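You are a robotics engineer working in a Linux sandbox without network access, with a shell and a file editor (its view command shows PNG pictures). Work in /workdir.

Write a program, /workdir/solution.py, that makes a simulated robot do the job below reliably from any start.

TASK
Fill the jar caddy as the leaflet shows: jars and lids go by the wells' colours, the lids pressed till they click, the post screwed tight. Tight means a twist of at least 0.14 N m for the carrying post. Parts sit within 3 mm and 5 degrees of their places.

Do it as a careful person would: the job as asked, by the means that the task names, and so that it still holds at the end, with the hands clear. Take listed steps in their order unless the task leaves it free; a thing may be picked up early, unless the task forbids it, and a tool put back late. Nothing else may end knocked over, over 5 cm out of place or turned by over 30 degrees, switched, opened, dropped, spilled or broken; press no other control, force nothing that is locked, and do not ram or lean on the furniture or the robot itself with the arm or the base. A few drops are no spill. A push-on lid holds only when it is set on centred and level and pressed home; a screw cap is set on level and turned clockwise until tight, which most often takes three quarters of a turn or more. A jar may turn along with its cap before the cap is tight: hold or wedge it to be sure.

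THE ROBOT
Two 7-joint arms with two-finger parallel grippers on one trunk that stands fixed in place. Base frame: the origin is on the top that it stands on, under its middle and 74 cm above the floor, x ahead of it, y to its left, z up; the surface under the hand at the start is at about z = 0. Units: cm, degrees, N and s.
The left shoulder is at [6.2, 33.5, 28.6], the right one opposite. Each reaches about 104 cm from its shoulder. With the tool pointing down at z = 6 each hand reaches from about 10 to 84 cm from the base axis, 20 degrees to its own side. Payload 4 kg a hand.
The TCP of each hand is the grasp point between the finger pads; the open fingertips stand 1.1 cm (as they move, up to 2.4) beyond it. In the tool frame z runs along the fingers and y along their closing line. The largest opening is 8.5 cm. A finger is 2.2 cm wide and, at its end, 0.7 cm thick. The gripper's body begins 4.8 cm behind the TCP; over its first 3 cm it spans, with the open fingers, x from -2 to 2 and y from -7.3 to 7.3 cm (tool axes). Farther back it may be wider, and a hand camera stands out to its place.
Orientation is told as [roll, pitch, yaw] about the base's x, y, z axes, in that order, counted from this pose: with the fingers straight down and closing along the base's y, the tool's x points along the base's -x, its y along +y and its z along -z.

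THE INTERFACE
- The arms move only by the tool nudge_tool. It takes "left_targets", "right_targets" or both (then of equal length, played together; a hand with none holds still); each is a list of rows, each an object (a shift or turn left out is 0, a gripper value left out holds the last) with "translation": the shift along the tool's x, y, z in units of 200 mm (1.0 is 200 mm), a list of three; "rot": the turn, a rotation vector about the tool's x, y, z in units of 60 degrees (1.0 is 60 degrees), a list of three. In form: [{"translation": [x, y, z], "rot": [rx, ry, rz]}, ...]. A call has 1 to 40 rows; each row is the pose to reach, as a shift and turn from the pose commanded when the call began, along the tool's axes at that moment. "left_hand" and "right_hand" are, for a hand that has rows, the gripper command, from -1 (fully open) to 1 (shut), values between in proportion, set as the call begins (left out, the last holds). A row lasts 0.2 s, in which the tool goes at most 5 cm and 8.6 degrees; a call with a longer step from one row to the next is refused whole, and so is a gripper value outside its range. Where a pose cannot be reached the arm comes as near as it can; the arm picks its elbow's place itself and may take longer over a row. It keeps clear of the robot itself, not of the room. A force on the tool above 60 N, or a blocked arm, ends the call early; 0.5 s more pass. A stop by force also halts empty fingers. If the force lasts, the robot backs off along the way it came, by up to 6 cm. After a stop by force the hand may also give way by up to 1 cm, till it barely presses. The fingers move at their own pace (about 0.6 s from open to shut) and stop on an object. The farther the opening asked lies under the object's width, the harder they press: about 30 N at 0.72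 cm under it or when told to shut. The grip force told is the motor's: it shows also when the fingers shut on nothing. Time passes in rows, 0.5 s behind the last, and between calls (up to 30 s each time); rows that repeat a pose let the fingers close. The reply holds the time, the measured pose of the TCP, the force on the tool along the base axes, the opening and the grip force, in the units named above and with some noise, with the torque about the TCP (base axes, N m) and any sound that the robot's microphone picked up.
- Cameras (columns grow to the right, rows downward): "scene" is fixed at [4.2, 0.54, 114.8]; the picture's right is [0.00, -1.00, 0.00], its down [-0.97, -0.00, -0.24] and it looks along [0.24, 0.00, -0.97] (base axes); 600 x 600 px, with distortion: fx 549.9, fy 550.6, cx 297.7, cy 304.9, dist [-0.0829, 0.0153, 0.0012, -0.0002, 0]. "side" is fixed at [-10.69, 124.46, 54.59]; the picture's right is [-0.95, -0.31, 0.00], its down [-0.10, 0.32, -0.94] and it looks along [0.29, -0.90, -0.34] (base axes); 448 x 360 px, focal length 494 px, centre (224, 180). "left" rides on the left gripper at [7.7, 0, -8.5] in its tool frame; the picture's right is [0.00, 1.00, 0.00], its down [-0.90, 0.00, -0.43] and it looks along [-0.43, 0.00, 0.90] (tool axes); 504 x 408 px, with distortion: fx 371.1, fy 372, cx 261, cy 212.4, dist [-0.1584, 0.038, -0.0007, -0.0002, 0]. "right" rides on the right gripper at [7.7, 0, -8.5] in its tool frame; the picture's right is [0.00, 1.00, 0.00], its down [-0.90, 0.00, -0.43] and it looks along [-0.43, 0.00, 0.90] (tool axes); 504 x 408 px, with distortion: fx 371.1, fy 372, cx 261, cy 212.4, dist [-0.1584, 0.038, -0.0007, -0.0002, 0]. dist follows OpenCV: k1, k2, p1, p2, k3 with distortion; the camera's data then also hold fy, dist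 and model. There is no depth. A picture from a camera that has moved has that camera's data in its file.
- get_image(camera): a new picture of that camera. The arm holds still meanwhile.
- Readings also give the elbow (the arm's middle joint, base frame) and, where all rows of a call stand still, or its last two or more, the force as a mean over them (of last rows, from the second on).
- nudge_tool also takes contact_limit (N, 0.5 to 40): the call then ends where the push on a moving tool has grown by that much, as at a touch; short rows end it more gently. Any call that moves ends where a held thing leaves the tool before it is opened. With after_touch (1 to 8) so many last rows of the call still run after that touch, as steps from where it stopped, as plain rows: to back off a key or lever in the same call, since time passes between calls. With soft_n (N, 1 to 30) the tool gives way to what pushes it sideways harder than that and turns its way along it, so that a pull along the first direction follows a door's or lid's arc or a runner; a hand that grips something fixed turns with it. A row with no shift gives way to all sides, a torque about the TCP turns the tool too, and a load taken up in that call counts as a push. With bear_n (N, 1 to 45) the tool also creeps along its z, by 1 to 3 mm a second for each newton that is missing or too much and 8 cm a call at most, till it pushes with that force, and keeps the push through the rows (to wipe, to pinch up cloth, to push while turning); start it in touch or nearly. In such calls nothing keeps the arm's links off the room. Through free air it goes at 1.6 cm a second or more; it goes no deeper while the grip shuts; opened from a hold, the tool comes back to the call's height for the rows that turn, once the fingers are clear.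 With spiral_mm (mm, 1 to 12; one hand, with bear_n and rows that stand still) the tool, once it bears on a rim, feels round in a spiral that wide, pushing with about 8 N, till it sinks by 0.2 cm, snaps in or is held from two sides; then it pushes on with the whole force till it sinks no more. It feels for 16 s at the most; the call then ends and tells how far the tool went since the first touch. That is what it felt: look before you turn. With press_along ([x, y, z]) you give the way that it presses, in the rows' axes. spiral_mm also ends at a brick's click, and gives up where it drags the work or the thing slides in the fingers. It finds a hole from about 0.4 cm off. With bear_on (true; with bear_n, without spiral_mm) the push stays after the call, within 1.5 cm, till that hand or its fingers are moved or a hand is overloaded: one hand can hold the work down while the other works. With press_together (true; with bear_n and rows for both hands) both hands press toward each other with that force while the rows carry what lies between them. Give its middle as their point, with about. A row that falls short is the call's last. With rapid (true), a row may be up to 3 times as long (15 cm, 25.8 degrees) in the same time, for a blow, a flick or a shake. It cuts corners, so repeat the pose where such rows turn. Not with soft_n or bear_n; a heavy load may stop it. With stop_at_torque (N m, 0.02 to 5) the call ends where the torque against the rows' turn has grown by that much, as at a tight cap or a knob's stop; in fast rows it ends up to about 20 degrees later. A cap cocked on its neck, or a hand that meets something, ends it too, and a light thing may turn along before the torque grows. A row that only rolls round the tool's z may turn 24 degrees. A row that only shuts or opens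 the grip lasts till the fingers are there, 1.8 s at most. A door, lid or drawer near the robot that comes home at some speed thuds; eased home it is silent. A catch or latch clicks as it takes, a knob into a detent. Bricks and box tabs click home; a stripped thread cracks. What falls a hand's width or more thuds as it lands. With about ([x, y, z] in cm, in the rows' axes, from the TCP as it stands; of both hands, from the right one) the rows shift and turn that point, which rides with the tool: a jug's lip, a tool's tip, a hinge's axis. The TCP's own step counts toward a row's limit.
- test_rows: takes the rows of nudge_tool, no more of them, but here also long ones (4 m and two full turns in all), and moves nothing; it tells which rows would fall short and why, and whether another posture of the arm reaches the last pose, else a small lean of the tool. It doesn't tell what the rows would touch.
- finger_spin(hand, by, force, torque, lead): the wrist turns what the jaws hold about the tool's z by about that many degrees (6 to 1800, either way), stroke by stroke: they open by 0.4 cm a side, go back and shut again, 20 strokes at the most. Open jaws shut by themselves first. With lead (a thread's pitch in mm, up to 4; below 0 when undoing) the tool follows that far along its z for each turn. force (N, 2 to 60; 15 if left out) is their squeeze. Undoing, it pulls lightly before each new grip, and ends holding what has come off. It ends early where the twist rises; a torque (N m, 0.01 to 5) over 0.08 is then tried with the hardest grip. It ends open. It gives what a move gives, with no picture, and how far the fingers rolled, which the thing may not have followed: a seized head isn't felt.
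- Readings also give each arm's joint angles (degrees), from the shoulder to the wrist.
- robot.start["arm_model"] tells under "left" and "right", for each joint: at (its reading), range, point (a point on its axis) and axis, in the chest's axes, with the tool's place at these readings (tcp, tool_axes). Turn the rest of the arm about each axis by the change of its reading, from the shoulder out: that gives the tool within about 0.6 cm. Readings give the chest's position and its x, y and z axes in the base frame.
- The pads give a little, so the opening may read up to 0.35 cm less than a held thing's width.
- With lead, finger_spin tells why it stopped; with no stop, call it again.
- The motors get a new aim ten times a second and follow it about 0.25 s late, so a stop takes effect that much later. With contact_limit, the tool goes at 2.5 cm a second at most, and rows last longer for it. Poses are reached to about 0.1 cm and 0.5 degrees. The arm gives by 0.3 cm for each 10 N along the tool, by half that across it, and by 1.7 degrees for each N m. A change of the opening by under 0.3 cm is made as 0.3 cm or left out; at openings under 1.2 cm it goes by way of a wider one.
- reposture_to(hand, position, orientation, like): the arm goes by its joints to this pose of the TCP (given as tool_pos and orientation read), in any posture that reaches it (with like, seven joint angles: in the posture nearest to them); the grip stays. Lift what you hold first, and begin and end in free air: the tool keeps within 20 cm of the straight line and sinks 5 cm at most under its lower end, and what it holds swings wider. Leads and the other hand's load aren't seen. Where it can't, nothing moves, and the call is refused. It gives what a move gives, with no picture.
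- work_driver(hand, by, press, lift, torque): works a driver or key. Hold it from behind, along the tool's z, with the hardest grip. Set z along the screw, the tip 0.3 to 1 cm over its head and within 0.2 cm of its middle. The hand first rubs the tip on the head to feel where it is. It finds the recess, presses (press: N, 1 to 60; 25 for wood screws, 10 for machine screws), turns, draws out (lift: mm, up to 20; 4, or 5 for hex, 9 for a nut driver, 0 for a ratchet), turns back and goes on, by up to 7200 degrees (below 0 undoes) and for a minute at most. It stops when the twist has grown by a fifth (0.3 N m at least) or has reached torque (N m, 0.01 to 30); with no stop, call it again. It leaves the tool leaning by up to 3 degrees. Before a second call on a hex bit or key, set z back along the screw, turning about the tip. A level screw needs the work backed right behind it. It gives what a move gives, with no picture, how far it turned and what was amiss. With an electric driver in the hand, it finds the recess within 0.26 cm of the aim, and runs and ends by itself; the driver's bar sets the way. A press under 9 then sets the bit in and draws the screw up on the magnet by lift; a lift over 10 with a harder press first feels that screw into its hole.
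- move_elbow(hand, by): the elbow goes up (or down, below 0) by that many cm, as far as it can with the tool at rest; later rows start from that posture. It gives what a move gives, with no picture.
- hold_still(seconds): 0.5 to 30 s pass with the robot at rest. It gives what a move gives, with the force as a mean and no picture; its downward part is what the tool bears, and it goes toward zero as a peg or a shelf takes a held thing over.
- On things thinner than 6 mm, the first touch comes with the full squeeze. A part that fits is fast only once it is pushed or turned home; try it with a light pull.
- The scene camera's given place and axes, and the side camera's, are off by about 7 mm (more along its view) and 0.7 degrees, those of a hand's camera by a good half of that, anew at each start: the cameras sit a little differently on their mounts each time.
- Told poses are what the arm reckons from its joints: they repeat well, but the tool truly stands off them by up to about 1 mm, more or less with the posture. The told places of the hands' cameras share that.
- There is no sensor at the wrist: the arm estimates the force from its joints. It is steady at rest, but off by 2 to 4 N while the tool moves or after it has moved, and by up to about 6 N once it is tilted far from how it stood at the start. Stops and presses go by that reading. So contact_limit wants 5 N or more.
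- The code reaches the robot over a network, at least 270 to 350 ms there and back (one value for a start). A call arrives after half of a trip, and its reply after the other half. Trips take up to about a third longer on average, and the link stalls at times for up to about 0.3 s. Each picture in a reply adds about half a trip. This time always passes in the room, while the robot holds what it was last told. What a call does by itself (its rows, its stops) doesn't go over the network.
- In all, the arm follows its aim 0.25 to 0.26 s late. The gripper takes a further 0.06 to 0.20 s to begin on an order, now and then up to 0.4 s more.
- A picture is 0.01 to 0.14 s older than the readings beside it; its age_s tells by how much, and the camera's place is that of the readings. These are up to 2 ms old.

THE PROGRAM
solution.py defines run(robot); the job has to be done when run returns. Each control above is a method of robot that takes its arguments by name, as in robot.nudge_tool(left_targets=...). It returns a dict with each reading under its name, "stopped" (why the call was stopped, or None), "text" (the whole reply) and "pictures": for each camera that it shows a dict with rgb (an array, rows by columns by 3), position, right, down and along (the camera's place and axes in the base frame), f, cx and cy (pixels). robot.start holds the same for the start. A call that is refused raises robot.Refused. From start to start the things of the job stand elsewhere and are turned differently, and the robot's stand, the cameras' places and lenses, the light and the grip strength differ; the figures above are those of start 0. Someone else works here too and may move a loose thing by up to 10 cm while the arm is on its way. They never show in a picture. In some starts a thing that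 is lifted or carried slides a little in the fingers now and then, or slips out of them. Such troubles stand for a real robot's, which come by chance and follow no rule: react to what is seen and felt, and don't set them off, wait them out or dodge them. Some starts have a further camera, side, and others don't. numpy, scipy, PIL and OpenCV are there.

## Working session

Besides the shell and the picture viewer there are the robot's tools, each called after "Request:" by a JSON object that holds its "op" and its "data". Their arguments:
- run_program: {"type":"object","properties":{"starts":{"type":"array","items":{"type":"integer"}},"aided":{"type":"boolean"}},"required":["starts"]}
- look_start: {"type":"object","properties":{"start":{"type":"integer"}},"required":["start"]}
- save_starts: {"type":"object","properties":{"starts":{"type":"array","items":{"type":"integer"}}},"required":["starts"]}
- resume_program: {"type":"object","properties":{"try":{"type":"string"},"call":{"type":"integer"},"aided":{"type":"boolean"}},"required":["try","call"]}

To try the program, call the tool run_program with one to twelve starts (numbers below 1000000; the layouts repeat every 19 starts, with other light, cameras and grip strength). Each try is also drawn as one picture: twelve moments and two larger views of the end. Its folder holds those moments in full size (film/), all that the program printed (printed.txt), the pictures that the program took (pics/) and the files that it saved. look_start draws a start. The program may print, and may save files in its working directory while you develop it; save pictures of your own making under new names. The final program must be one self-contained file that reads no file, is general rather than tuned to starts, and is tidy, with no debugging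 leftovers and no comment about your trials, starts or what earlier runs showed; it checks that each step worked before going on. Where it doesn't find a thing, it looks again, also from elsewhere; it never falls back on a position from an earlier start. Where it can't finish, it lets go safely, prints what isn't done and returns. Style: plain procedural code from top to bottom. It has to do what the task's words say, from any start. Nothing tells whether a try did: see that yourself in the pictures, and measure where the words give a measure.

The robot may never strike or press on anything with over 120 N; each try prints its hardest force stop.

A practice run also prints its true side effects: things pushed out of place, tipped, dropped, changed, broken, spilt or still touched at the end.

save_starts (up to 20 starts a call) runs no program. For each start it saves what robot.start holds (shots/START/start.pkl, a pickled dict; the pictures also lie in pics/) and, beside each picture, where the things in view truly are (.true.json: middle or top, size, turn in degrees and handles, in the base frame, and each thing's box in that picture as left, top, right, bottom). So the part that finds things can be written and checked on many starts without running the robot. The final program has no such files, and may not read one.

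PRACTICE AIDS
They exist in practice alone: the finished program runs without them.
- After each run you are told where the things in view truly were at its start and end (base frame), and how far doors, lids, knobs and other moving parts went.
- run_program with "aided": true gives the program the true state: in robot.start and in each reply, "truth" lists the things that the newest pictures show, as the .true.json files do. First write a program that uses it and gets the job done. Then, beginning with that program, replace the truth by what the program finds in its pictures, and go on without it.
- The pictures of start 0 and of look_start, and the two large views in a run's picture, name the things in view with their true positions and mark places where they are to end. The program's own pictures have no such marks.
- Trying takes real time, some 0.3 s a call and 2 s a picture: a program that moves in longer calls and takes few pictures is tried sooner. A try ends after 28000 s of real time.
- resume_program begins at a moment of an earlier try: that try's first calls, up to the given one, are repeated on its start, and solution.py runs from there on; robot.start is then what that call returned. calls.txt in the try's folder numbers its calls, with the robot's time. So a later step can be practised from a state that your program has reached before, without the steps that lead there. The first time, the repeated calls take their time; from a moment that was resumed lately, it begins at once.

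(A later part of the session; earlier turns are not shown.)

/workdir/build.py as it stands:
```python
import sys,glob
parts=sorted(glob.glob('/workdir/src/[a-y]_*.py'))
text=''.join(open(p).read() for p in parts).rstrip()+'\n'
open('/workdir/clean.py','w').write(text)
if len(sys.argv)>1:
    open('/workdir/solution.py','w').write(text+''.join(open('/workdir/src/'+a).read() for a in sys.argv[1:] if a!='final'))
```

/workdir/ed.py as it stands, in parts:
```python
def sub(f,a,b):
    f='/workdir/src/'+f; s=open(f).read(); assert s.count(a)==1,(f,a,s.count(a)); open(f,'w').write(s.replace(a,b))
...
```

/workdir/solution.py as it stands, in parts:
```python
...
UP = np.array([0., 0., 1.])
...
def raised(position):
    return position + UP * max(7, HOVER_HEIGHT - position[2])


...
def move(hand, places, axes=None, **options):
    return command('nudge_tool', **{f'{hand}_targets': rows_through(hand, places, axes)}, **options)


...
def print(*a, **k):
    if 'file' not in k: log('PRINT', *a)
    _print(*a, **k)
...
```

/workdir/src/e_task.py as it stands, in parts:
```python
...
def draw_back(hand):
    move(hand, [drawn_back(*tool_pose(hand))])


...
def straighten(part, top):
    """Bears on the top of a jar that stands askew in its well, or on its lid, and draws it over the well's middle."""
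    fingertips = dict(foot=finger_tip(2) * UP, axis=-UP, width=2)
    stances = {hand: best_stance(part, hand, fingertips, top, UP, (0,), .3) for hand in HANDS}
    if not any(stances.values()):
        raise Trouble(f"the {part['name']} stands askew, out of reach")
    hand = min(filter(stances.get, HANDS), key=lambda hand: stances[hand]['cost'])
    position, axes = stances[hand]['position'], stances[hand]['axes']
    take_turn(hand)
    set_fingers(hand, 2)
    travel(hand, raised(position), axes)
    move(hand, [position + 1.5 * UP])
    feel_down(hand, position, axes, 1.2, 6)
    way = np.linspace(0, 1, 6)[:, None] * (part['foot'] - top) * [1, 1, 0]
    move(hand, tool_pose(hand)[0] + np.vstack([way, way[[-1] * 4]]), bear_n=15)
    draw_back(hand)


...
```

```bash
cd /workdir && cat src/c_plan.py; cat src/z_dev.py src/z_drop.py
```

```text
# ---------------------------------------------------------------- arms and free space

def tool_pose(hand):
    readings = STATE['readings']
    turn = Rotation.from_euler('xyz', readings[f'{hand}_orientation'], degrees=True)
    return np.array(readings[f'{hand}_tool_pos'], float), turn.as_matrix() @ TOOL_DOWN


def joints_of(hand):
    return np.array(STATE['readings'][f'{hand}_joint angles']) * JOINT_SIGNS[hand]


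def opening_of(hand):
    return STATE['readings'][f'{hand}_grip_width']


def holds(hand):
    return bool(STATE['held']) and STATE['held']['hand'] == hand


def holding():
    return STATE['held']['hand'], STATE['held']['part'], STATE['held']['grip']


def tool_axes(yaw, pitch=0):
    return Rotation.from_euler('xyz', (0, pitch, yaw), degrees=True).as_matrix() @ TOOL_DOWN


def joints_for(hand, position, axes):
    """The joint angles that reach a pose with the elbow up, or None."""
    wrist = position - WRIST_TO_TCP * axes[:, 2] - SHOULDERS[hand]
    reach = np.linalg.norm(wrist)
    bend = np.arccos(np.clip((reach ** 2 - UPPER_ARM ** 2 - FOREARM ** 2) / (2 * UPPER_ARM * FOREARM), -1, 1))
    swing = np.arctan2(wrist[1], wrist[0])
    lift = np.arccos(wrist[2] / reach) - np.arctan2(FOREARM * np.sin(bend), UPPER_ARM + FOREARM * np.cos(bend))
    rest = Rotation.from_euler('ZY', (swing, lift + bend)).as_matrix().T @ (axes * [-1, -1, 1])
    sign = 1 if rest[0, 2] > -abs(rest[1, 2]) else -1
    joints = np.degrees([swing, lift, 0, bend, np.arctan2(sign * rest[1, 2], sign * rest[0, 2]),
                         sign * np.arccos(np.clip(rest[2, 2], -1, 1)), np.arctan2(sign * rest[2, 1], -sign * rest[2, 0])])
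    return joints if joints[3] > 20 and (abs(joints) < JOINT_LIMITS - 4).all() else None


def arm_chain(hand, joints):
    """Elbows, wrists, TCPs and tool axes for rows of joint angles."""
    joints = np.atleast_2d(joints)
    upper = Rotation.from_euler('ZYZ', joints[:, :3], degrees=True)
    lower = upper * Rotation.from_euler('y', joints[:, 3:4], degrees=True)
    tool = lower * Rotation.from_euler('ZYZ', joints[:, 4:], degrees=True)
    elbows = SHOULDERS[hand] + UPPER_ARM * upper.as_matrix()[..., 2]
    wrists = elbows + FOREARM * lower.as_matrix()[..., 2]
    return elbows, wrists, wrists + WRIST_TO_TCP * tool.as_matrix()[..., 2], tool.as_matrix() * [-1, -1, 1]


@cache
def hand_points(opening):
    """Points that enclose the hand, its camera and the wrist, in the tool's axes."""
    body = [radius * circle(12) + [0, 0, z] for z, radius in
            ((-10, 4.2), (-12, 4.4), (-14.5, 5.2), (-18, 5.4), (-22, 5.6), (-26, 6), (-31, 6.5), (-36, 5))]
    fittings = [box_points((-5.8, -1.9, -12), (-3, 1.9, -8), 2), box_points((6.4, -1.8, -11.7), (10, 1.8, -8.1), 1.8),
                box_points((3.5, -4.9, -16.6), (8.2, 4.9, -13.3), 2.5)]
    return np.concatenate(finger_pieces(opening) + body + fittings)


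def rod_distance(points, start, end, radius):
    start, way = np.array(start, float), np.subtract(end, start)
    shares = np.clip((points - start) @ way / (way @ way), 0, 1)
    return np.linalg.norm(points - start - shares[:, None] * way, axis=1) - radius


def room_distance(points, *skipped):
    """How far points are from all that stands on the table. Heights over flat tops count more, being known well."""
    x, z = points[:, 0], points[:, 2]
    rods = [((0, 0, 0), (0, 0, 120), 5), ((4.5, 0, 0), (4.5, 0, 9), 6.5)]
    rods += [(shoulder * [1, 1, 0], shoulder, 5.5) for shoulder in SHOULDERS.values()]
    distances = [3 * z]
    if 'leaflet' in ROOM:
        behind, across, _ = to_flat(ROOM['leaflet'], points).T
        distances += [np.max([z * LEAFLET_SLOPE[0] - behind * LEAFLET_SLOPE[2], abs(across) - LEAFLET_HALF,
                              z - LEAFLET_LENGTH * LEAFLET_SLOPE[2]], axis=0) - 1.2,
                      np.maximum(ROOM['leaflet'][0] + SILL_BEHIND - x, z - SILL_TOP), ROOM['leaflet'][0] + WALL_BEHIND - x,
                      np.maximum(-inside_by(ROOM['caddy'], CADDY_HALF, points), 2 * (z - CADDY_TOP))]
        distances += [np.maximum(-inside_by(mat, MAT_HALF, points) - .2, 3 * (z - MAT_TOP)) for mat in ROOM['mats']]
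        rods.append((*from_flat(ROOM['caddy'], [(0, 0, 0), (0, 0, STUD_TOP - .4)]), .4))
        rods += [(*from_flat(mat, [(*MAT_PIN, 0), (*MAT_PIN, 1.8)]), .9) for mat in ROOM['mats'] if mat[1] < ROOM['caddy'][1]]
    distances += [rod_distance(points, *rod) for rod in rods]
    low, high = points.min(0) - 14, points.max(0) + 14
    for part in PARTS.values():
        near = part['foot'] is not None and (low < part['foot']).all() and (part['foot'] < high).all()
        if near and not any(part is other for other in skipped):
            distances.append(solid_distance(part, points))
    return np.min(distances, axis=0)


def arm_clearance(hand, joints, points):
    """How far an arm at these joint angles keeps from the room, and it and its hand's points from the other arm."""
    other = other_hand(hand)
    elbows, wrists = arm_chain(hand, joints)[:2]
    shares = np.linspace(0, 1, 6)[:, None, None]
    links = np.vstack([*(elbows + shares * (wrists - elbows)), *(elbows + .6 * shares * (SHOULDERS[hand] - elbows))])
    corners = [SHOULDERS[other]] + [a[0] for a in arm_chain(other, joints_of(other))[:3]]
    return min(room_distance(links).min() - 6,
               *(rod_distance(these, start, end, 7 + radius).min()
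                 for these, radius in ((links, 6), (points[::5], 0)) for start, end in zip(corners, corners[1:])))


def other_hand(hand):
    return 'left' if hand == 'right' else 'right'


def load_points():
    """Points round the held part, in the tool's axes."""
    _, part, grip = holding()
    return rim_points(part['kind'], grip['foot'], grip['axis'], 8)


def path_clearance(hand, postures):
    """The least clearance of the arm, the hand and its load as the joints go straight from posture to posture."""
    joints = np.vstack([np.linspace(a, b, 2 + int(abs(b - a)[:6].max() / 3 + abs(b - a)[6] / 12))
                        for a, b in zip(postures, postures[1:])])
    local = hand_points(round(opening_of(hand), 1))[::3]
    part = STATE['held']['part'] if holds(hand) else None
    if part:
        local = np.vstack([local, load_points()])
    positions, axes = arm_chain(hand, joints)[2:]
    points = (positions[:, None] + local @ np.swapaxes(axes, 1, 2)).reshape(-1, 3)
    return min(room_distance(points, part).min(), arm_clearance(hand, joints, points))


# ---------------------------------------------------------------- planning how to move a part

def grips_of(kind):
    """Ways to hold a part: its foot and axis in the tool's axes, with the axis leaning from the hand's by lean."""
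    if kind == 'jar':
        table = [(lean, 3.6 + .3 * (0 < lean < 140), 0, 1, 4.2) for lean in (0, 12, 22, 35, 50, 62, 90, 130, 155, 180)]
    elif kind == 'lid':
        tip = finger_tip(4.5)
        table = [(0, .45, 0, tip, 4.5)]
        table += [(lean, .55, .18 / np.sin(np.radians(lean)) - 1.1, tip, 4.5) for lean in (12, 22, 34, 46, 58)]
        table += [(180 - lean, LID_HEIGHT - station, -x, z, width) for lean, station, x, z, width in table]
        table += [(90, .8, 0, 1.4, 4.5)]
    else:
        table = [(0, 10.05, 0, .65, 3.4), (-45, 4.7, 0, 1.9, 1.2), (-55, 5.3, 0, 1.9, 1.2), (90, 6, 0, 1.8, 1.2),
                 (90, 3.6, 0, 1.9, 1.2), (90, 10.05, 0, 1.4, 3.4)]
    table += [(-lean, station, -x, z, width) for lean, station, x, z, width in table if 0 < lean < 180]
    grips = []
    for lean, station, x, z, width in table:
        axis = np.array([np.sin(np.radians(lean)), 0, -np.cos(np.radians(lean))])
        grips.append(dict(lean=lean, foot=np.array([x, 0, z]) - station * axis, axis=axis, width=width))
    if kind != 'post':   # by its two ends
        length = SHAPES[kind]['solids'][0][1]
        grips += [dict(lean=90, foot=np.array([0, -side * length / 2, finger_tip(length) + beyond]),
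                       axis=np.array([0., side, 0]), width=length) for side in (-1, 1) for beyond in (-.5, .7)]
    return grips


def holding_pose(grip, foot, axis, like):
    """The tool's pose at which a part in this grip has this foot and axis, with the tool's axes nearest to like."""
    frame = frame_about(grip['axis'], (0, 1, 0))
    axes = frame_about(axis, like @ frame[:, 0]) @ frame.T
    return foot - axes @ grip['foot'], axes


def drawn_back(position, axes):
    """The place, back along the fingers, from which the hand looks at a part and goes for it."""
    return position - axes[:, 2] * max(9, (HOVER_HEIGHT - position[2]) / max(-axes[2, 2], .75))


def raised(position):
    return position + UP * max(7, HOVER_HEIGHT - position[2])


def grip_clearance(part, grip, position, axes, opening):
    """The least clearance as the open hand comes along its fingers and the shut one goes straight up."""
    shares = np.array([0, .07, .16, .3, .5, .75, 1])[:, None, None]
    coming = hand_points(opening) @ axes.T + position + shares * (drawn_back(position, axes) - position)
    going = hand_points(grip['width']) @ axes.T + position + shares[::2] * (raised(position) - position)
    below = position + axes @ grip['foot'] - (SEATS['lid'] - SEATS['jar']) * UP
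    under = [jar for jar in PARTS.values() if jar['placed'] and np.linalg.norm(jar['foot'] - below) < 1.3]
    return room_distance(np.vstack([*coming, *going]), part, *under).min()


def best_stance(part, hand, grip, foot, axis, slacks, margin):
    """The best turn of the hand round a part at this pose, and the fingers' opening; None if there is no room."""
    stances = []
    round_it = frame_about(axis, np.cross(UP, axis) + .01 * from_flat((0, 0, ROOM['caddy'][2]), (1, 0, 0))[0])
    for axes in frame_about(np.tile(axis, (24, 1)), circle(24) @ round_it.T) @ frame_about(grip['axis'], (0, 1, 0)).T:
        position, tilt = foot - axes @ grip['foot'], angle_between(axes[:, 2], -UP)
        if tilt > 66 or any(hand == name and np.linalg.norm(position - place) < 2.5 and np.trace(axes.T @ turn) > 2.7
                            for name, place, turn in STATE['shunned']):
            continue
        joints = [joints_for(hand, place, axes) for place in (position, drawn_back(position, axes), raised(position))]
        if any(angles is None for angles in joints) or np.ptp(joints, axis=0)[4:].max() > 50:
            continue
        strain = np.maximum(abs(np.array(joints)) - JOINT_LIMITS + 14, 0).max() / 15 + max(70 - joints[0][3], 0) / 40
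        strain += max(-HANDS[hand] * position[1] - 8, 0) / 25
        cost = (tilt / 50) ** 2 + strain + abs(joints[0][6] - joints_of(hand)[6]) / 500 + 3 * axes[2, 1] ** 2
        stances.append(dict(cost=cost, position=position, axes=axes, joints=joints))
    best = None
    for stance in sorted(stances, key=lambda stance: stance['cost']):
        if best and stance['cost'] >= best['cost']:
            break
        points = hand_points(grip['width']) @ stance['axes'].T + stance['position']
        if arm_clearance(hand, stance['joints'], points) < 1:
            continue
        for slack in slacks:
            opening = round(grip['width'] + slack, 1)
            room = grip_clearance(part, grip, stance['position'], stance['axes'], opening)
            cost = stance['cost'] + 3 * max(1.05 - room, 0) + (slacks[0] - slack)
            if room > margin and (not best or cost < best['cost']):
                best = dict(stance, cost=cost, opening=opening, room=room)
            if room > 1.05 or room < -1:
                break
    return best


def seat_of(part):
    """Where a part's foot belongs in the caddy."""
    place = (0, 0) if part['kind'] == 'post' else WELLS[ROOM['wells'].index(part['colour']), :2]
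    return from_flat(ROOM['caddy'], (*place, SEATS[part['kind']]))[0]


def lying_axes(kind):
    """Directions in which a part may lie; the post's knob is thicker than its foot."""
    return list(unit(circle(8) + .063 * (kind == 'post') * UP))


def free_places(part, axes):
    """Poses with one of the axes in which a part can rest on level ground, away from other things, the best first."""
    spots = np.meshgrid(np.arange(16, 52, 1.5), layout_middle() + np.arange(-51, 52, 1.5), 0)
    spots = np.stack(spots, -1).reshape(-1, 3)
    spots[:, 2] = ground_height(spots)
    length = SHAPES[part['kind']]['solids'][-1][1]
    from_shoulders = np.min([np.linalg.norm((spots - shoulder)[:, :2], axis=1) for shoulder in SHOULDERS.values()], 0)
    merit = np.minimum(room_distance(spots + 3 * UP, part), 5 + length / 2) - .3 * np.maximum(29 - from_shoulders, 0)
    merit -= .03 * np.linalg.norm(spots[:, :2] - ROOM['caddy'][:2], axis=1) + .02 * np.linalg.norm(spots - part['foot'], axis=1)
    for mat in ROOM['mats']:
        merit[abs(inside_by(mat, MAT_HALF, spots)) < max(3.5, length / 2 + .5)] -= 20
    merit[spots[:, 2] > MAT_TOP] -= 20
    places = []
    for _ in range(8):
        spot = spots[merit.argmax()]
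        merit[np.linalg.norm(spots - spot, axis=1) < 8] -= 3
        for axis in axes:
            foot = spot - length / 2 * axis
            places.append((foot + UP * (spot[2] - rim_points(part['kind'], foot, axis)[:, 2].min()), axis))
    return places


def plan_move(part, foot, axis, stage, margin):
    """The best move of a part from a pose, or None. Stage 0 takes it to its seat; stages 1, 2 and 3 put it in the
    open, standing, lying and upside down, at a place from which a move of the stage before can go on."""
    kind = part['kind']
    grips = [grip for grip in grips_of(kind) if abs(grip['lean']) <= (35 if kind == 'jar' else 25, 70, 180, 180)[stage]]
    places = free_places(part, ([UP], lying_axes(kind), [-UP])[stage - 1]) if stage else [(seat_of(part), UP)]
    places = [place for place in places if not stage or np.linalg.norm(place[0] - foot) > 3 or place[1] @ axis < .9]
    slacks = PICK_SLACKS if margin > 0 else TIGHT_SLACKS
    picks = [(hand, grip, best_stance(part, hand, grip, foot, axis, slacks, margin)) for hand in HANDS for grip in grips]
    leads_on = cache(lambda k: not stage or plan_move(part, *places[k], stage - 1, .6))
    plans = []
    for hand, grip, pick in sorted((pick for pick in picks if pick[2]), key=lambda pick: pick[2]['cost']):
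        for k, place in enumerate(places):
            put = best_stance(part, hand, grip, *place, PUT_SLACKS, margin)
            if put and leads_on(k):
                plans.append(dict(hand=hand, grip=grip, pick=pick, put=put, foot=place[0], axis=place[1], final=not stage))
                break
        if len(plans) > 3:
            break
    return min(plans, key=lambda plan: plan['pick']['cost'] + plan['put']['cost'], default=None)


def next_move(part, margin, first_stage=0):
    plans = (plan_move(part, part['foot'], part['axis'], stage, margin) for stage in range(first_stage, 4))
    return next(filter(None, plans), None)




# ================= development logging
import pickle, time, copy, traceback
np.set_printoptions(precision=2, suppress=True, linewidth=200)
DEV = dict(log=open('log.txt', 'w'), pics=[], truth={}, calls=0)
JAR = dict(zip(COLOURS, ['chilli', 'lemon zest', 'pistachio', 'caper', 'cumin', 'salt', 'pepper', 'garlic']))
def log(*a):
    print(f"{DEV['calls']} {STATE['readings'].get('time_s')}", *a, file=DEV['log'], flush=True)
def terr(part, foot, axis):
    t = DEV['truth'].get(JAR[part['colour']] + ' jar' if part['kind'] == 'jar' else part['name'])
    if not t or foot is None: return ''
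    return f"err {foot + axis * SHAPES[part['kind']]['solids'][0][1] / 2 - t['centre']} tilt {angle_between(axis, UP):.0f}/{t['tilt']}"
def wrap(name, after, before=None):
    f = globals()[name]
    def g(*a, **k):
        b = before(*a, **k) if before else None
        r = f(*a, **k); after(r, b, *a, **k); return r
    globals()[name] = g
_command = command
def command(control, **k):
    DEV['calls'] += 1
    try: r = _command(control, **k)
    except Trouble as e:
        log('!!', control, e, STATE['readings'].get('stopped')); raise
    if control == 'get_image':
        DEV['truth'] = {t['name']: t for t in r.get('truth') or []}; h = k['camera']
        DEV['pics'].append(dict(call=DEV['calls'], hand=h, raw={a: b for a, b in r['pictures'][h].items() if a != 'rgb'}, opening=opening_of(h), pose=tool_pose(h), truth=DEV['truth'],
            PARTS=copy.deepcopy(PARTS), ROOM=copy.deepcopy(ROOM), mount=copy.deepcopy(STATE['mount']), white=dict(STATE['white']), held=copy.deepcopy(STATE['held'])))
    elif r.get('heard') or (r.get('stopped') and 'contact_limit' not in k) or control == 'finger_spin' or 'bear_n' in k:
        h = k.get('hand') or ('left' if 'left_targets' in k else 'right')
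        log('  ', control, {a: b for a, b in k.items() if 'targets' not in a and a not in ('like', 'orientation', 'position')}, r.get('heard'), r.get('stopped'), r.get(h + '_tool_pos'), r.get(h + '_contact_force'), r.get(h + '_ft_torque') if control == 'finger_spin' else '', r.get('fingers rolled', ''))
    return r
_print = print
def print(*a, **k):
    if 'file' not in k: log('PRINT', *a)
    _print(*a, **k)
wrap('plan_or_make_room', lambda r, b, p: log('PLAN', r[0]['name'], r[1]['hand'], r[1]['grip']['lean'], 'final' if r[1]['final'] else f"to {r[1]['foot']} {r[1]['axis']}", 'from', r[0]['foot'], r[0]['axis'], f"room {r[1]['pick']['room']:.1f}/{r[1]['pick']['opening']} {r[1]['put']['room']:.1f}"))
wrap('track_part', lambda r, b, p, pics: log('  track', p['name'], f'{r[0]:.2f}', None if r[1] is None else r[1] - p['foot'], terr(p, r[1], r[2])))
wrap('measure_grip', lambda r, b, pic: log('  held', f"z {tool_pose(pic['hand'])[0][2]:.1f}", STATE['held']['grip']['foot'] - b['foot'], f"{angle_between(STATE['held']['grip']['axis'], b['axis']):.1f}", 'w', opening_of(pic['hand']), terr(STATE['held']['part'], STATE['held']['part']['foot'], STATE['held']['part']['axis'])), lambda pic: dict(STATE['held']['grip']))
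wrap('fit_caddy', lambda r, b, *a, **k: log('  caddy', f'{r:.2f}', ROOM['caddy'] - b, *([ROOM['caddy'], STATE['mount']] if k else [])), lambda *a, **k: ROOM['caddy'].copy())
wrap('feel_down', lambda r, b, h, *a: log('  feel', f'{r[0]:.2f}', r[1], STATE['readings'][h + '_contact_force']))
wrap('lose', lambda r, b, p: log('  LOST', p['name'], p['last']))
wrap('find_parts', lambda r, b, *a: log('  find', [(n, None if PARTS[n]['foot'] is None else PARTS[n]['foot']) for n in b if len(b) < 6 or PARTS[n]['foot'] is None]), lambda *a: [n for n, p in PARTS.items() if p['foot'] is None])
wrap('inspect_caddy', lambda r, b, parts: log('  inspected'))
_carry = carry
def carry(position, axes):
    log('  carry from', tool_pose(STATE['held']['hand'])[0]); _carry(position, axes)
_run = run
def run(robot):
    try: _run(robot)
    except Exception:
        log(traceback.format_exc()); raise
    finally:
        log('END cpu', round(time.process_time())); pickle.dump(DEV['pics'], open('pics.pkl', 'wb'))

_travel0 = travel
def travel(hand, position, axes, enough=2.5):
    try: return _travel0(hand, position, axes, enough)
    except Trouble as e:
        if 'slipped' not in str(e):
            log('TRAVEL', e, hand, 'joints', joints_of(hand), 'other', joints_of(other_hand(hand)), 'from', tool_pose(hand)[0], 'to', position, joints_for(hand, position, axes), 'w', opening_of(hand))
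            DEV['pics'][-1].setdefault('fails', []).append((hand, position, axes, {k: v for k, v in STATE['readings'].items() if k.startswith(('left', 'right'))}, copy.deepcopy(PARTS))) if DEV['pics'] else None
        raise
wrap('top_of', lambda r, b, p, pics: np.hypot(*(r - p['foot'])[:2]) > .25 and log('  TOP', p['name'], r - p['foot'], terr(p, p['foot'], p['axis'])))


# ---- test harness: lets parts fall on the way
DROP = dict(rng=None, done={}, rate=dict(jar=.25, lid=.35, post=.3))
_travel = travel
def travel(hand, position, axes, enough=2.5):
    if DROP['rng'] is None: DROP['rng'] = np.random.default_rng(int(abs(ROOM.get('caddy', [0])[0] * 1000 + sum(STATE['robot'].start['left_tool_pos']) * 100)))
    rng = DROP['rng']
    if holds(hand) and enough == 1:
        part = STATE['held']['part']; n = DROP['done'].get(part['name'], 0)
        if n < 1 and rng.random() < DROP['rate'][part['kind']]:
            DROP['done'][part['name']] = n + 1
            j0, j1 = joints_of(hand), joints_for(hand, position, axes)
            if j1 is not None:
                p, a = (v[0] for v in arm_chain(hand, j0 + rng.uniform(0, .6) * (j1 - j0))[2:])
                p2 = p + UP * rng.uniform(1, 4); a2 = a @ Rotation.from_euler('y', rng.choice([-1, 1]) * rng.uniform(0, 45), degrees=True).as_matrix()
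                j = joints_for(hand, p2, a2)
                if j is not None and path_clearance(hand, [j0, j]) > 1: p, a = p2, a2
                _travel(hand, p, a, 1); log('DROP', part['name'], part['foot'], part['axis'])
                set_fingers(hand, 8); set_fingers(hand, 0)
    return _travel(hand, position, axes, enough)
```

```bash
cd /workdir && cat ed.py && python - <<'E'
from ed import sub
sub('src/e_task.py',"""bear_n=15)
    draw_back(hand)""","""bear_n=15)
    move(hand, [position + 1.5 * UP])
    move(hand, [raised(position)])""")
E
python build.py final; awk 'length>120{print FILENAME":"FNR": "length}' src/[a-e]_*.py; python - <<'E'
import ast,re
s=open('/workdir/solution.py').read()
t=ast.parse(s)
names=[]
for n in t.body:
    if isinstance(n,(ast.FunctionDef,ast.ClassDef)): names.append(n.name)
    elif isinstance(n,ast.Assign):
        names+= [x.id for tt in n.targets for x in ast.walk(tt) if isinstance(x,ast.Name)]
    elif isinstance(n,(ast.Import,ast.ImportFrom)): names+=[a.asname or a.name for a in n.names]
for n in names:
    if len(re.findall(r'\b'+n+r'\b',s))<2: print('unused',n)
print(len(s.splitlines()))
E
python -m pyflakes solution.py 2>&1 | head
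```

```text
def sub(f,a,b):
    f='/workdir/src/'+f; s=open(f).read(); assert s.count(a)==1,(f,a,s.count(a)); open(f,'w').write(s.replace(a,b))
def fn(f,name,new):
    """replace a top-level function"""
    import re
    f='/workdir/src/'+f; s=open(f).read(); i=s.index(f'\ndef {name}(')+1
    m=re.search(r'\n\n\n(?=\S)',s[i:]); j=i+m.start() if m else len(s.rstrip())
    new=new.strip('\n')
    open(f,'w').write(s[:i]+new+s[j:] if new else s[:i]+s[j:].lstrip('\n'))
src/b_vision.py:110: 129
src/b_vision.py:236: 122
src/b_vision.py:245: 122
src/b_vision.py:296: 121
src/b_vision.py:341: 121
src/b_vision.py:347: 121
src/b_vision.py:419: 122
src/b_vision.py:499: 122
src/c_plan.py:39: 122
src/c_plan.py:80: 123
src/c_plan.py:84: 126
src/c_plan.py:235: 128
src/c_plan.py:257: 121
src/c_plan.py:264: 123
src/d_move.py:58: 121
src/d_move.py:107: 122
src/d_move.py:236: 127
src/e_task.py:48: 126
unused run
1729
python3.13: No module named pyflakesTraceback (most recent call last):
  File "<stdin>", line 2, in <module>
  File "/workdir/ed.py", line 2, in sub
    f='/workdir/src/'+f; s=open(f).read(); assert s.count(a)==1,(f,a,s.count(a)); open(f,'w').write(s.replace(a,b))
                           ~~~~^^^
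FileNotFoundError: [Errno 2] No such file or directory: '/workdir/src/src/e_task.py'
```

```bash
cd /workdir && sed -n 1,330p src/b_vision.py
```

```text
# ---------------------------------------------------------------- pictures

def camera_pose(picture, mount=None):
    """The camera's place and axes, corrected for how it sits on the hand."""
    mount = STATE['mount'][picture['hand']] if mount is None else mount
    axes = picture['axes']
    return picture['eye'] + axes @ mount[:3], axes @ cv2.Rodrigues(np.radians(mount[3:]))[0]


def project(picture, points, mount=None):
    eye, axes = camera_pose(picture, mount)
    x, y, depth = np.moveaxis((points - eye) @ axes, -1, 0)
    depth = np.maximum(depth, .5)
    x, y = x / depth, y / depth
    k1, k2, p1, p2 = picture['dist'][:4]
    r2 = np.minimum(x * x + y * y, 1.5)
    gain = 1 + (k1 + k2 * r2) * r2 + 2 * (p1 * y + p2 * x)
    (fx, _, cx), (_, fy, cy) = picture['lens'][:2]
    return np.stack([fx * (x * gain + p2 * r2) + cx, fy * (y * gain + p1 * r2) + cy], -1)


def paint_over(mask, picture, points):
    eye, axes = camera_pose(picture)
    points = points[unit(points - eye) @ axes[:, 2] > .5]
    if len(points) > 2:
        cv2.fillConvexPoly(mask, cv2.convexHull(project(picture, points).astype(np.int32)), 0)


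def prepare_picture(raw, hand, opening):
    """A picture with its camera's data and the mask of what the robot itself doesn't hide."""
    u, _, v = np.linalg.svd(np.array([raw['right'], raw['down'], raw['along']], float).T)
    picture = dict(hand=hand, rgb=np.asarray(raw['rgb'], np.float32), eye=np.array(raw['position'], float),
                   axes=u @ v, dist=np.array(raw.get('dist', np.zeros(5)), float), maps={},
                   lens=np.array([[raw['f'], 0, raw['cx']], [0, raw.get('fy', raw['f']), raw['cy']], [0, 0, 1.]]))
    picture['opening'] = opening
    return picture


def open_view(picture, part=None, point=None):
    """Mask of the pixels that show neither the robot nor another part in front of point."""
    mask = np.ones(picture['rgb'].shape[:2], np.uint8)
    eye = picture['eye']
    tool = picture['axes'] @ np.array([[0, 1, 0], np.cross(CAMERA_ALONG, [0, 1, 0]), CAMERA_ALONG])
    for piece in finger_pieces(picture['opening']):
        paint_over(mask, picture, picture['eye'] + (piece - CAMERA_AT) @ tool.T)
    columns = [(shoulder[:2], 5, 32) for shoulder in SHOULDERS.values()] + [((2, 0), 6, 12), ((0, 0), 4, 40)]
    bodies = [np.concatenate([radius * circle(12) + [x, y, z] for z in np.linspace(0, height, 9)])
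              for (x, y), radius, height in columns]
    for other in PARTS.values():
        if other is not part and other['foot'] is not None:
            alike = part is not None and other['colour'] == part['colour'] and part['foot'] is None
            if alike or point is None or np.linalg.norm(mark_of(other) - eye) < np.linalg.norm(point - eye):
                bodies += list(rim_points(other['kind'], other['foot'], other['axis']).reshape(-1, 24, 3))
    for body in bodies:
        paint_over(mask, picture, body)
    return cv2.erode(mask, np.ones((5, 5), np.uint8), borderValue=0)


def find_white(pictures):
    """The gains that make the table before the robot grey and of a standard brightness in a camera's pictures."""
    spots = np.stack(np.meshgrid(np.arange(12, 42, .7), np.arange(-48, 48, .7), 0), -1).reshape(-1, 3)
    pixels = np.concatenate([look_up(picture['rgb'], places)[look_up(open_view(picture), places) > 0]
                             for picture in pictures for places in [project(picture, spots)]])
    glaring = pixels.max(1) >= 250
    usable = pixels[~glaring & (pixels.min(1) > 30)]
    tints = np.log(usable / usable.mean(1, keepdims=True))
    white = np.median(tints, 0)
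    for _ in range(3):
        off = np.linalg.norm(tints - white, axis=1)
        white = np.median(tints[off <= np.percentile(off, 60)], 0)
    levels = np.r_[usable[off < .2].mean(1), pixels[glaring].mean(1)]
    return np.float32(np.exp(white) * np.percentile(levels, 60) / 192)


def ramp(values, low, high):
    return np.clip((values - low) / (high - low), 0, 1)


def paint_map(picture, paint):
    """How much each pixel looks like the paint, from 0 to 1; for 'shade' and 'slate', how dark or like a mat
    it is; for 'edges', a complex number with twice the angle of the slope there."""
    maps = picture['maps']
    if not maps:
        maps['smooth'] = cv2.GaussianBlur(picture['rgb'], (0, 0), .8) / STATE['white'][picture['hand']]
        red, green, blue = cv2.split(maps['smooth'])
        value = np.maximum(np.maximum(red, green), blue) + 20
        a, b = (red - (green + blue) / 2) / value, .866 * (green - blue) / value
        maps['glare'] = 1 + .8 * ramp(cv2.blur(picture['rgb'].max(-1), (3, 3)), 238, 253)
        maps.update(hue=np.degrees(np.arctan2(b, a)), saturation=np.hypot(a, b), shade=-2 * np.log(value))
        maps['slate'] = 2 * maps['shade'] + 6 * np.clip((blue - red) / value, -.1, .2)
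    if paint not in maps:
        shade, saturation = maps['shade'], maps['saturation']
        if paint in PAINTS:
            hue, spread, low, high = PAINTS[paint]
            off = ((maps['hue'] - hue + 180) % 360 - 180) / spread / maps['glare']
            maps[paint] = np.exp(-off ** 2) * ramp(saturation * np.sqrt(maps['glare']), low, high)
        elif paint == 'edges':
            logs = 2 * np.log(maps['smooth'] + 20)
            slopes = (cv2.Sobel(logs, -1, 1, 0) + 1j * cv2.Sobel(logs, -1, 0, 1)) / 8
            doubled = (slopes ** 2).sum(-1) / ((abs(slopes) ** 2).sum(-1) + .006)
            maps[paint] = cv2.GaussianBlur(doubled.real, (0, 0), 1.5) + 1j * cv2.GaussianBlur(doubled.imag, (0, 0), 1.5)
        elif paint == 'metal':
            blurred = cv2.GaussianBlur(shade, (0, 0), 1)
            slope = np.hypot(cv2.Sobel(blurred, -1, 1, 0), cv2.Sobel(blurred, -1, 0, 1)) / 8
            maps[paint] = cv2.GaussianBlur(ramp(slope, .015, .08) * ramp(saturation, .35, .2), (0, 0), 1.5)
        else:
            size = int(np.clip(2400 / picture['eye'][2], 50, 240)) | 1
            kernel, blurred = np.ones((size, size), np.uint8), cv2.GaussianBlur(shade, (0, 0), 3)
            if paint == 'black':
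                maps[paint] = ramp(shade - cv2.morphologyEx(blurred, cv2.MORPH_OPEN, kernel), .25, .7) * ramp(shade, -10.1, -9.5)
            else:
                maps[paint] = ramp(shade - cv2.medianBlur(np.uint8((blurred + 12) * 40), size) / 40 + 12, .7, -.3)
            maps[paint] = np.float32(maps[paint] * ramp(saturation, .3, .15))
    return maps[paint]


def look_up(image, pixels):
    """The image's values at the nearest pixels; its border stands for all that lies outside."""
    return image[np.clip(pixels[..., 1] + .5, 0, image.shape[0] - 1).astype(int),
                 np.clip(pixels[..., 0] + .5, 0, image.shape[1] - 1).astype(int)]


def climb(score, guesses, step, rounds=7, count=300):
    """The best scoring row near the guesses, by trying ever smaller changes of the best ones."""
    random = np.random.default_rng(0)
    for k in range(rounds):
        best = guesses[np.argsort(-score(guesses))[:max(3, 24 - 4 * k)]]
        changes = random.normal(size=(count, len(step))) * step * .68 ** k
        guesses = np.concatenate([best, best[random.integers(len(best), size=count)] + changes])
    scores = score(guesses)
    return guesses[scores.argmax()], scores.max()


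def find_edges(picture, mask, outline, reach):
    """Seeks an outline's edges across its line. Gives the points, the pixels found, the normals, their number."""
    points, tangents, outward, paints = outline
    pixels = project(picture, points)
    normals = unit(project(picture, points + .01 * tangents) - pixels) @ [[0, 1], [-1, 0]]
    normals *= np.sign(dot(normals, project(picture, points + .01 * outward) - pixels) + 1e-9)[:, None]
    scales = picture['lens'][0, 0] / np.linalg.norm(points - picture['eye'], axis=1)
    seen = (look_up(mask, pixels + 2 * normals) & look_up(mask, pixels - 2 * normals)) > 0
    points, pixels, normals, scales, paints = (a[seen] for a in (points, pixels, normals, scales, paints))
    if not seen.any():
        return points, pixels, normals, 0
    spans = np.maximum(reach * scales, 2)[:, None]
    steps = np.arange(-np.ceil(spans.max()) - 4, np.ceil(spans.max()) + 4.1, .5)
    lines = np.float32(pixels[:, None] + steps[:, None] * normals[:, None])
    likeness = np.zeros(lines.shape[:2])
    for paint in set(paints):
        likeness[paints == paint] = look_up(paint_map(picture, paint), lines[paints == paint])
    colours = cv2.remap(picture['maps']['smooth'], lines, None, cv2.INTER_LINEAR, borderMode=cv2.BORDER_REPLICATE)
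    slopes = np.linalg.norm(colours[:, 8:-4] - colours[:, 4:-8], axis=-1) * look_up(mask, lines[:, 6:-6])
    drops = np.clip(likeness[:, :-12] - likeness[:, 12:], 0, 1)
    drops[paints == 'metal'] = 0
    steps = steps[6:-6]
    peaks = (slopes >= np.roll(slopes, 1, 1)) & (slopes >= np.roll(slopes, -1, 1)) & (abs(steps) <= spans)
    merit = np.sqrt(slopes) * (.25 + drops) * np.exp(-.7 * (steps / spans) ** 2) * peaks
    best = merit.argmax(1)[:, None]
    top = np.take_along_axis(slopes, best, 1)
    weights = np.maximum(slopes - .7 * top, 0) * (abs(steps - steps[best]) <= 2) + 1e-12
    shifts = (weights @ steps / weights.sum(1))[:, None]
    found = (merit.max(1) > 0) & (top[:, 0] > 5)
    return points[found], (pixels + shifts * normals)[found], normals[found], seen.sum()


def soften(errors, scale):
    """Residuals whose squares grow only slowly for outliers."""
    return np.sign(errors) * scale * np.sqrt(np.log1p((errors / scale) ** 2))


# ---------------------------------------------------------------- finding the caddy, the mats and the leaflet

def find_flat(pictures, paint, inner, outer, low, high):
    """The pose (x, y, yaw) at which the inner points show most of the paint and the outer ones least."""
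    masks = [open_view(picture) for picture in pictures]

    def score(poses):
        total = count = 0
        for picture, mask in zip(pictures, masks):
            ins, outs = (project(picture, from_flat(poses, local)) for local in (inner, outer))
            seen = look_up(mask, ins) & look_up(mask, outs)
            image = paint_map(picture, paint)
            total = total + seen * np.clip(look_up(image, ins) - look_up(image, outs), -.5, 1)
            count = count + seen
        return (total / (count + .3)).mean(-1)

    guesses = np.random.default_rng(0).uniform(low, high, (3000, 3))
    pose = climb(score, guesses, np.array([2, 2, 6]))[0]
    return climb(score, pose[None], np.array([1, 1, 5]))


def border_pairs(half, height, offsets):
    """Pairs of points inside and outside a rectangle's border."""
    along = np.linspace(-.85, .85, 9)
    places = np.array([p for side in (-1, 1) for t in along for p in ((side, t), (t, side))])
    normals = np.trunc(places)
    return [np.concatenate([np.c_[places * half + sign * offset * normals, np.full(len(places), height)]
                            for offset in offsets]) for sign in (-1, 1)]


def ring_outline(pose):
    around = circle(32)
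    local = (WELLS[:, None] + RING_RADIUS * around).reshape(-1, 3)
    outward = from_flat((0, 0, pose[2]), np.tile(around, (len(WELLS), 1)))
    return from_flat(pose, local), np.cross(UP, outward), outward, np.repeat(ROOM['wells'], len(around))


def ring_likeness(pictures, pose, radii):
    """For each well and each colour, how much of that colour lies round the well."""
    total, count = np.zeros((len(WELLS), len(COLOURS))), np.zeros((len(WELLS), 1))
    local = WELLS[:, None, None] + circle(24)[:, None] * np.array(radii)[:, None]
    for picture in pictures:
        pixels = project(picture, from_flat(pose, local.reshape(-1, 3)).reshape(local.shape))
        seen = look_up(open_view(picture), pixels).min(-1)
        count += seen.sum(1, keepdims=True)
        for k, colour in enumerate(COLOURS):
            total[:, k] += (look_up(paint_map(picture, colour), pixels).max(-1) * seen).sum(1)
    return total / (count + 3)


def fit_caddy(pictures, reaches, calibrate=False):
    """Fits the caddy's pose to its rings, and the cameras' mounts if asked. Gives the share of edges that agree."""
    masks = [open_view(picture) for picture in pictures]
    start = ROOM['caddy']
    for reach in reaches:
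        pose = ROOM['caddy']
        edges = [find_edges(picture, mask, ring_outline(pose), reach) for picture, mask in zip(pictures, masks)]

        def errors(values):
            mounts = dict(zip(HANDS, values[3:].reshape(-1, 6)))
            return np.concatenate([
                dot(project(picture, from_flat(values[:3], to_flat(pose, points)), mounts.get(picture['hand']))
                    - pixels, normals) for picture, (points, pixels, normals, _) in zip(pictures, edges)])

        values = np.concatenate([pose, *STATE['mount'].values()]) if calibrate else pose
        values = least_squares(lambda v: np.r_[soften(errors(v), max(.7, 4 * reach)), (v[:3] - start) * [1, 1, 2], v[3:]],
                               values, max_nfev=12).x
        ROOM['caddy'] = values[:3]
        STATE['mount'].update(zip(HANDS, values[3:].reshape(-1, 6)))
    return (abs(errors(values)) < 1.5).sum() / (sum(edge[3] for edge in edges) + 10)


def find_caddy(pictures):
    """Finds the caddy by its outline and reads the colours of its wells."""
    pose, score = find_flat(pictures, 'any', *border_pairs(CADDY_HALF, CADDY_TOP, (.7, 1.6)), (15, -35, 0), (58, 35, 180))
    if score < .25:
        return False
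    radii = (2, 2.3, 2.55, 2.8, 3.1)
    if 'wells' in ROOM:
        order = [COLOURS.index(colour) for colour in ROOM['wells']]
        pose = max((pose, pose + [0, 0, 180]), key=lambda p: ring_likeness(pictures, p, radii)[:, order].trace())
    else:
        likeness = ring_likeness(pictures, pose, radii)
        ROOM['wells'] = [COLOURS[k] for k in linear_sum_assignment(-likeness)[1]]
    ROOM['caddy'] = pose
    return True


def find_furniture(pictures):
    """Finds the two mats beside the caddy and the leaflet behind it."""
    pairs = border_pairs(MAT_HALF, MAT_TOP, (.3, .7, 1.4))
    ROOM['mats'] = []
    for hand, side in HANDS.items():
        own = [picture for picture in pictures if picture['hand'] == hand]
        near, far = sorted(ROOM['caddy'][1] + side * np.array([18, 44]))
        pose, score = find_flat(own, 'slate', *pairs, (26, near, -18), (44, far, 18))
        if score > .3:
            ROOM['mats'].append(pose)
    drawings = [(15, 6.2), (5, 6), (-5, 7.5), (-15, 7.1), (15, 20.3), (5, 20.2), (-5, 20.2), (-15, 20.2)]
    shifts = [((0, 0), (0, -4.6)), ((-2.5, -.5), (-2.5, -4.6)), ((2.5, .3), (2.5, -3.8)),
              ((2, .8), (2, 4.4)), ((-2.5, .3), (-2.5, 4.4)), ((3, 0), (5, -1.5)), ((-3, -.5), (-5, 1.5))]
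    inked, blank = (np.array([(up + shift[k][1]) * LEAFLET_SLOPE + [0, across + shift[k][0], 0]
                              for across, up in drawings for shift in shifts]) for k in (0, 1))
    ahead = [picture for picture in pictures if picture['axes'][0, 2] > .05]
    ROOM['leaflet'] = find_flat(ahead, 'shade', inked, blank, (42, -28, -15), (64, 28, 15))[0]


# ---------------------------------------------------------------- finding the parts

def paint_of(part, paint):
    return {'own': part['colour'], 'filling': FILLINGS.get(part['colour'])}.get(paint, paint)


@cache
def outline_table(kind):
    """Sample places on a part's rims and flanks: station, radius, direction, side of the body, kind of edge, paint."""
    samples = [(station, radius, way, side, end, paint)
               for station, radius, paint, side, end in SHAPES[kind]['rims'] for way in circle(int(16 * radius))]
    samples += [(low + share * (high - low), r_low + share * (r_high - r_low), (0, side, 0), 0, 'flank', paint)
                for low, r_low, high, r_high, paint in SHAPES[kind]['sides']
                for side in (-1, 1) for share in np.linspace(0, 1, 5)]
    return [np.array(column) for column in zip(*samples)]


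def outline_points(kind, away, level, step=1):
    """For eyes at (away, 0, level) in a part's axes: its edges' points, tangents, outward directions, and which show."""
    stations, radii, ways, sides, ends, _ = (column[::step] for column in outline_table(kind))
    away, rise, flank = away[:, None], level[:, None] - stations, ends == 'flank'
    ways = unit(ways + (flank * radii / np.sqrt(np.maximum(away ** 2 - radii ** 2, .1)))[..., None] * [1, 0, 0])
    near = (away * ways[..., 0] - radii) / np.hypot(away, rise)
    end_shows = (rise * sides < 0) & (ends != 'band')
    from_end = np.select([ends == 'body', ends == 'sunk', ends == 'mouth', ends == 'bevel'],
                         [near < -.03, near < .15, near > .25, (near > .25) & (np.hypot(away, rise) < 17)], True)
    shows = np.where(end_shows, from_end, (near > .08) & ~np.isin(ends, ('mouth', 'bevel', 'hole')))
    shows = np.where(flank, (away > 1.3 * radii) & (away > .25 * abs(rise)), shows)
    tangents = np.where(flank[:, None], UP, ways[..., [1, 0, 2]] * [-1, 1, 0])
    outward = np.where((flank | end_shows)[..., None], ways, -sides[:, None] * UP)
    return radii[:, None] * ways + stations[:, None] * UP, tangents, outward, shows


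@cache
def face_points(kind):
    """Sample points of a part's faces, with their normals, weights and paints."""
    samples = []
    for low, r_low, high, r_high, paint, weight in SHAPES[kind]['faces']:
        length = np.hypot(high - low, r_high - r_low)
        shares = (np.arange(np.ceil(length / 1.2)) + .5) / np.ceil(length / 1.2)
        for share in shares:
            radius = r_low + share * (r_high - r_low)
            around = circle(10 if radius > .8 else 6)
            for outward in around[around[:, 0] > (-2 if abs(r_high - r_low) > .5 else .2)]:
                samples.append((radius * outward + (low + share * (high - low)) * UP,
                                ((high - low) * outward + (r_low - r_high) * UP) / length,
                                weight * radius * length / len(shares) / len(around), paint))
    return [np.array(column) for column in zip(*samples)]


def part_scores(part, views, feet, axes):
    """For poses of a part: how well the views show its colours there, and how well its outline."""
    local, normals, areas, paints = face_points(part['kind'])
```

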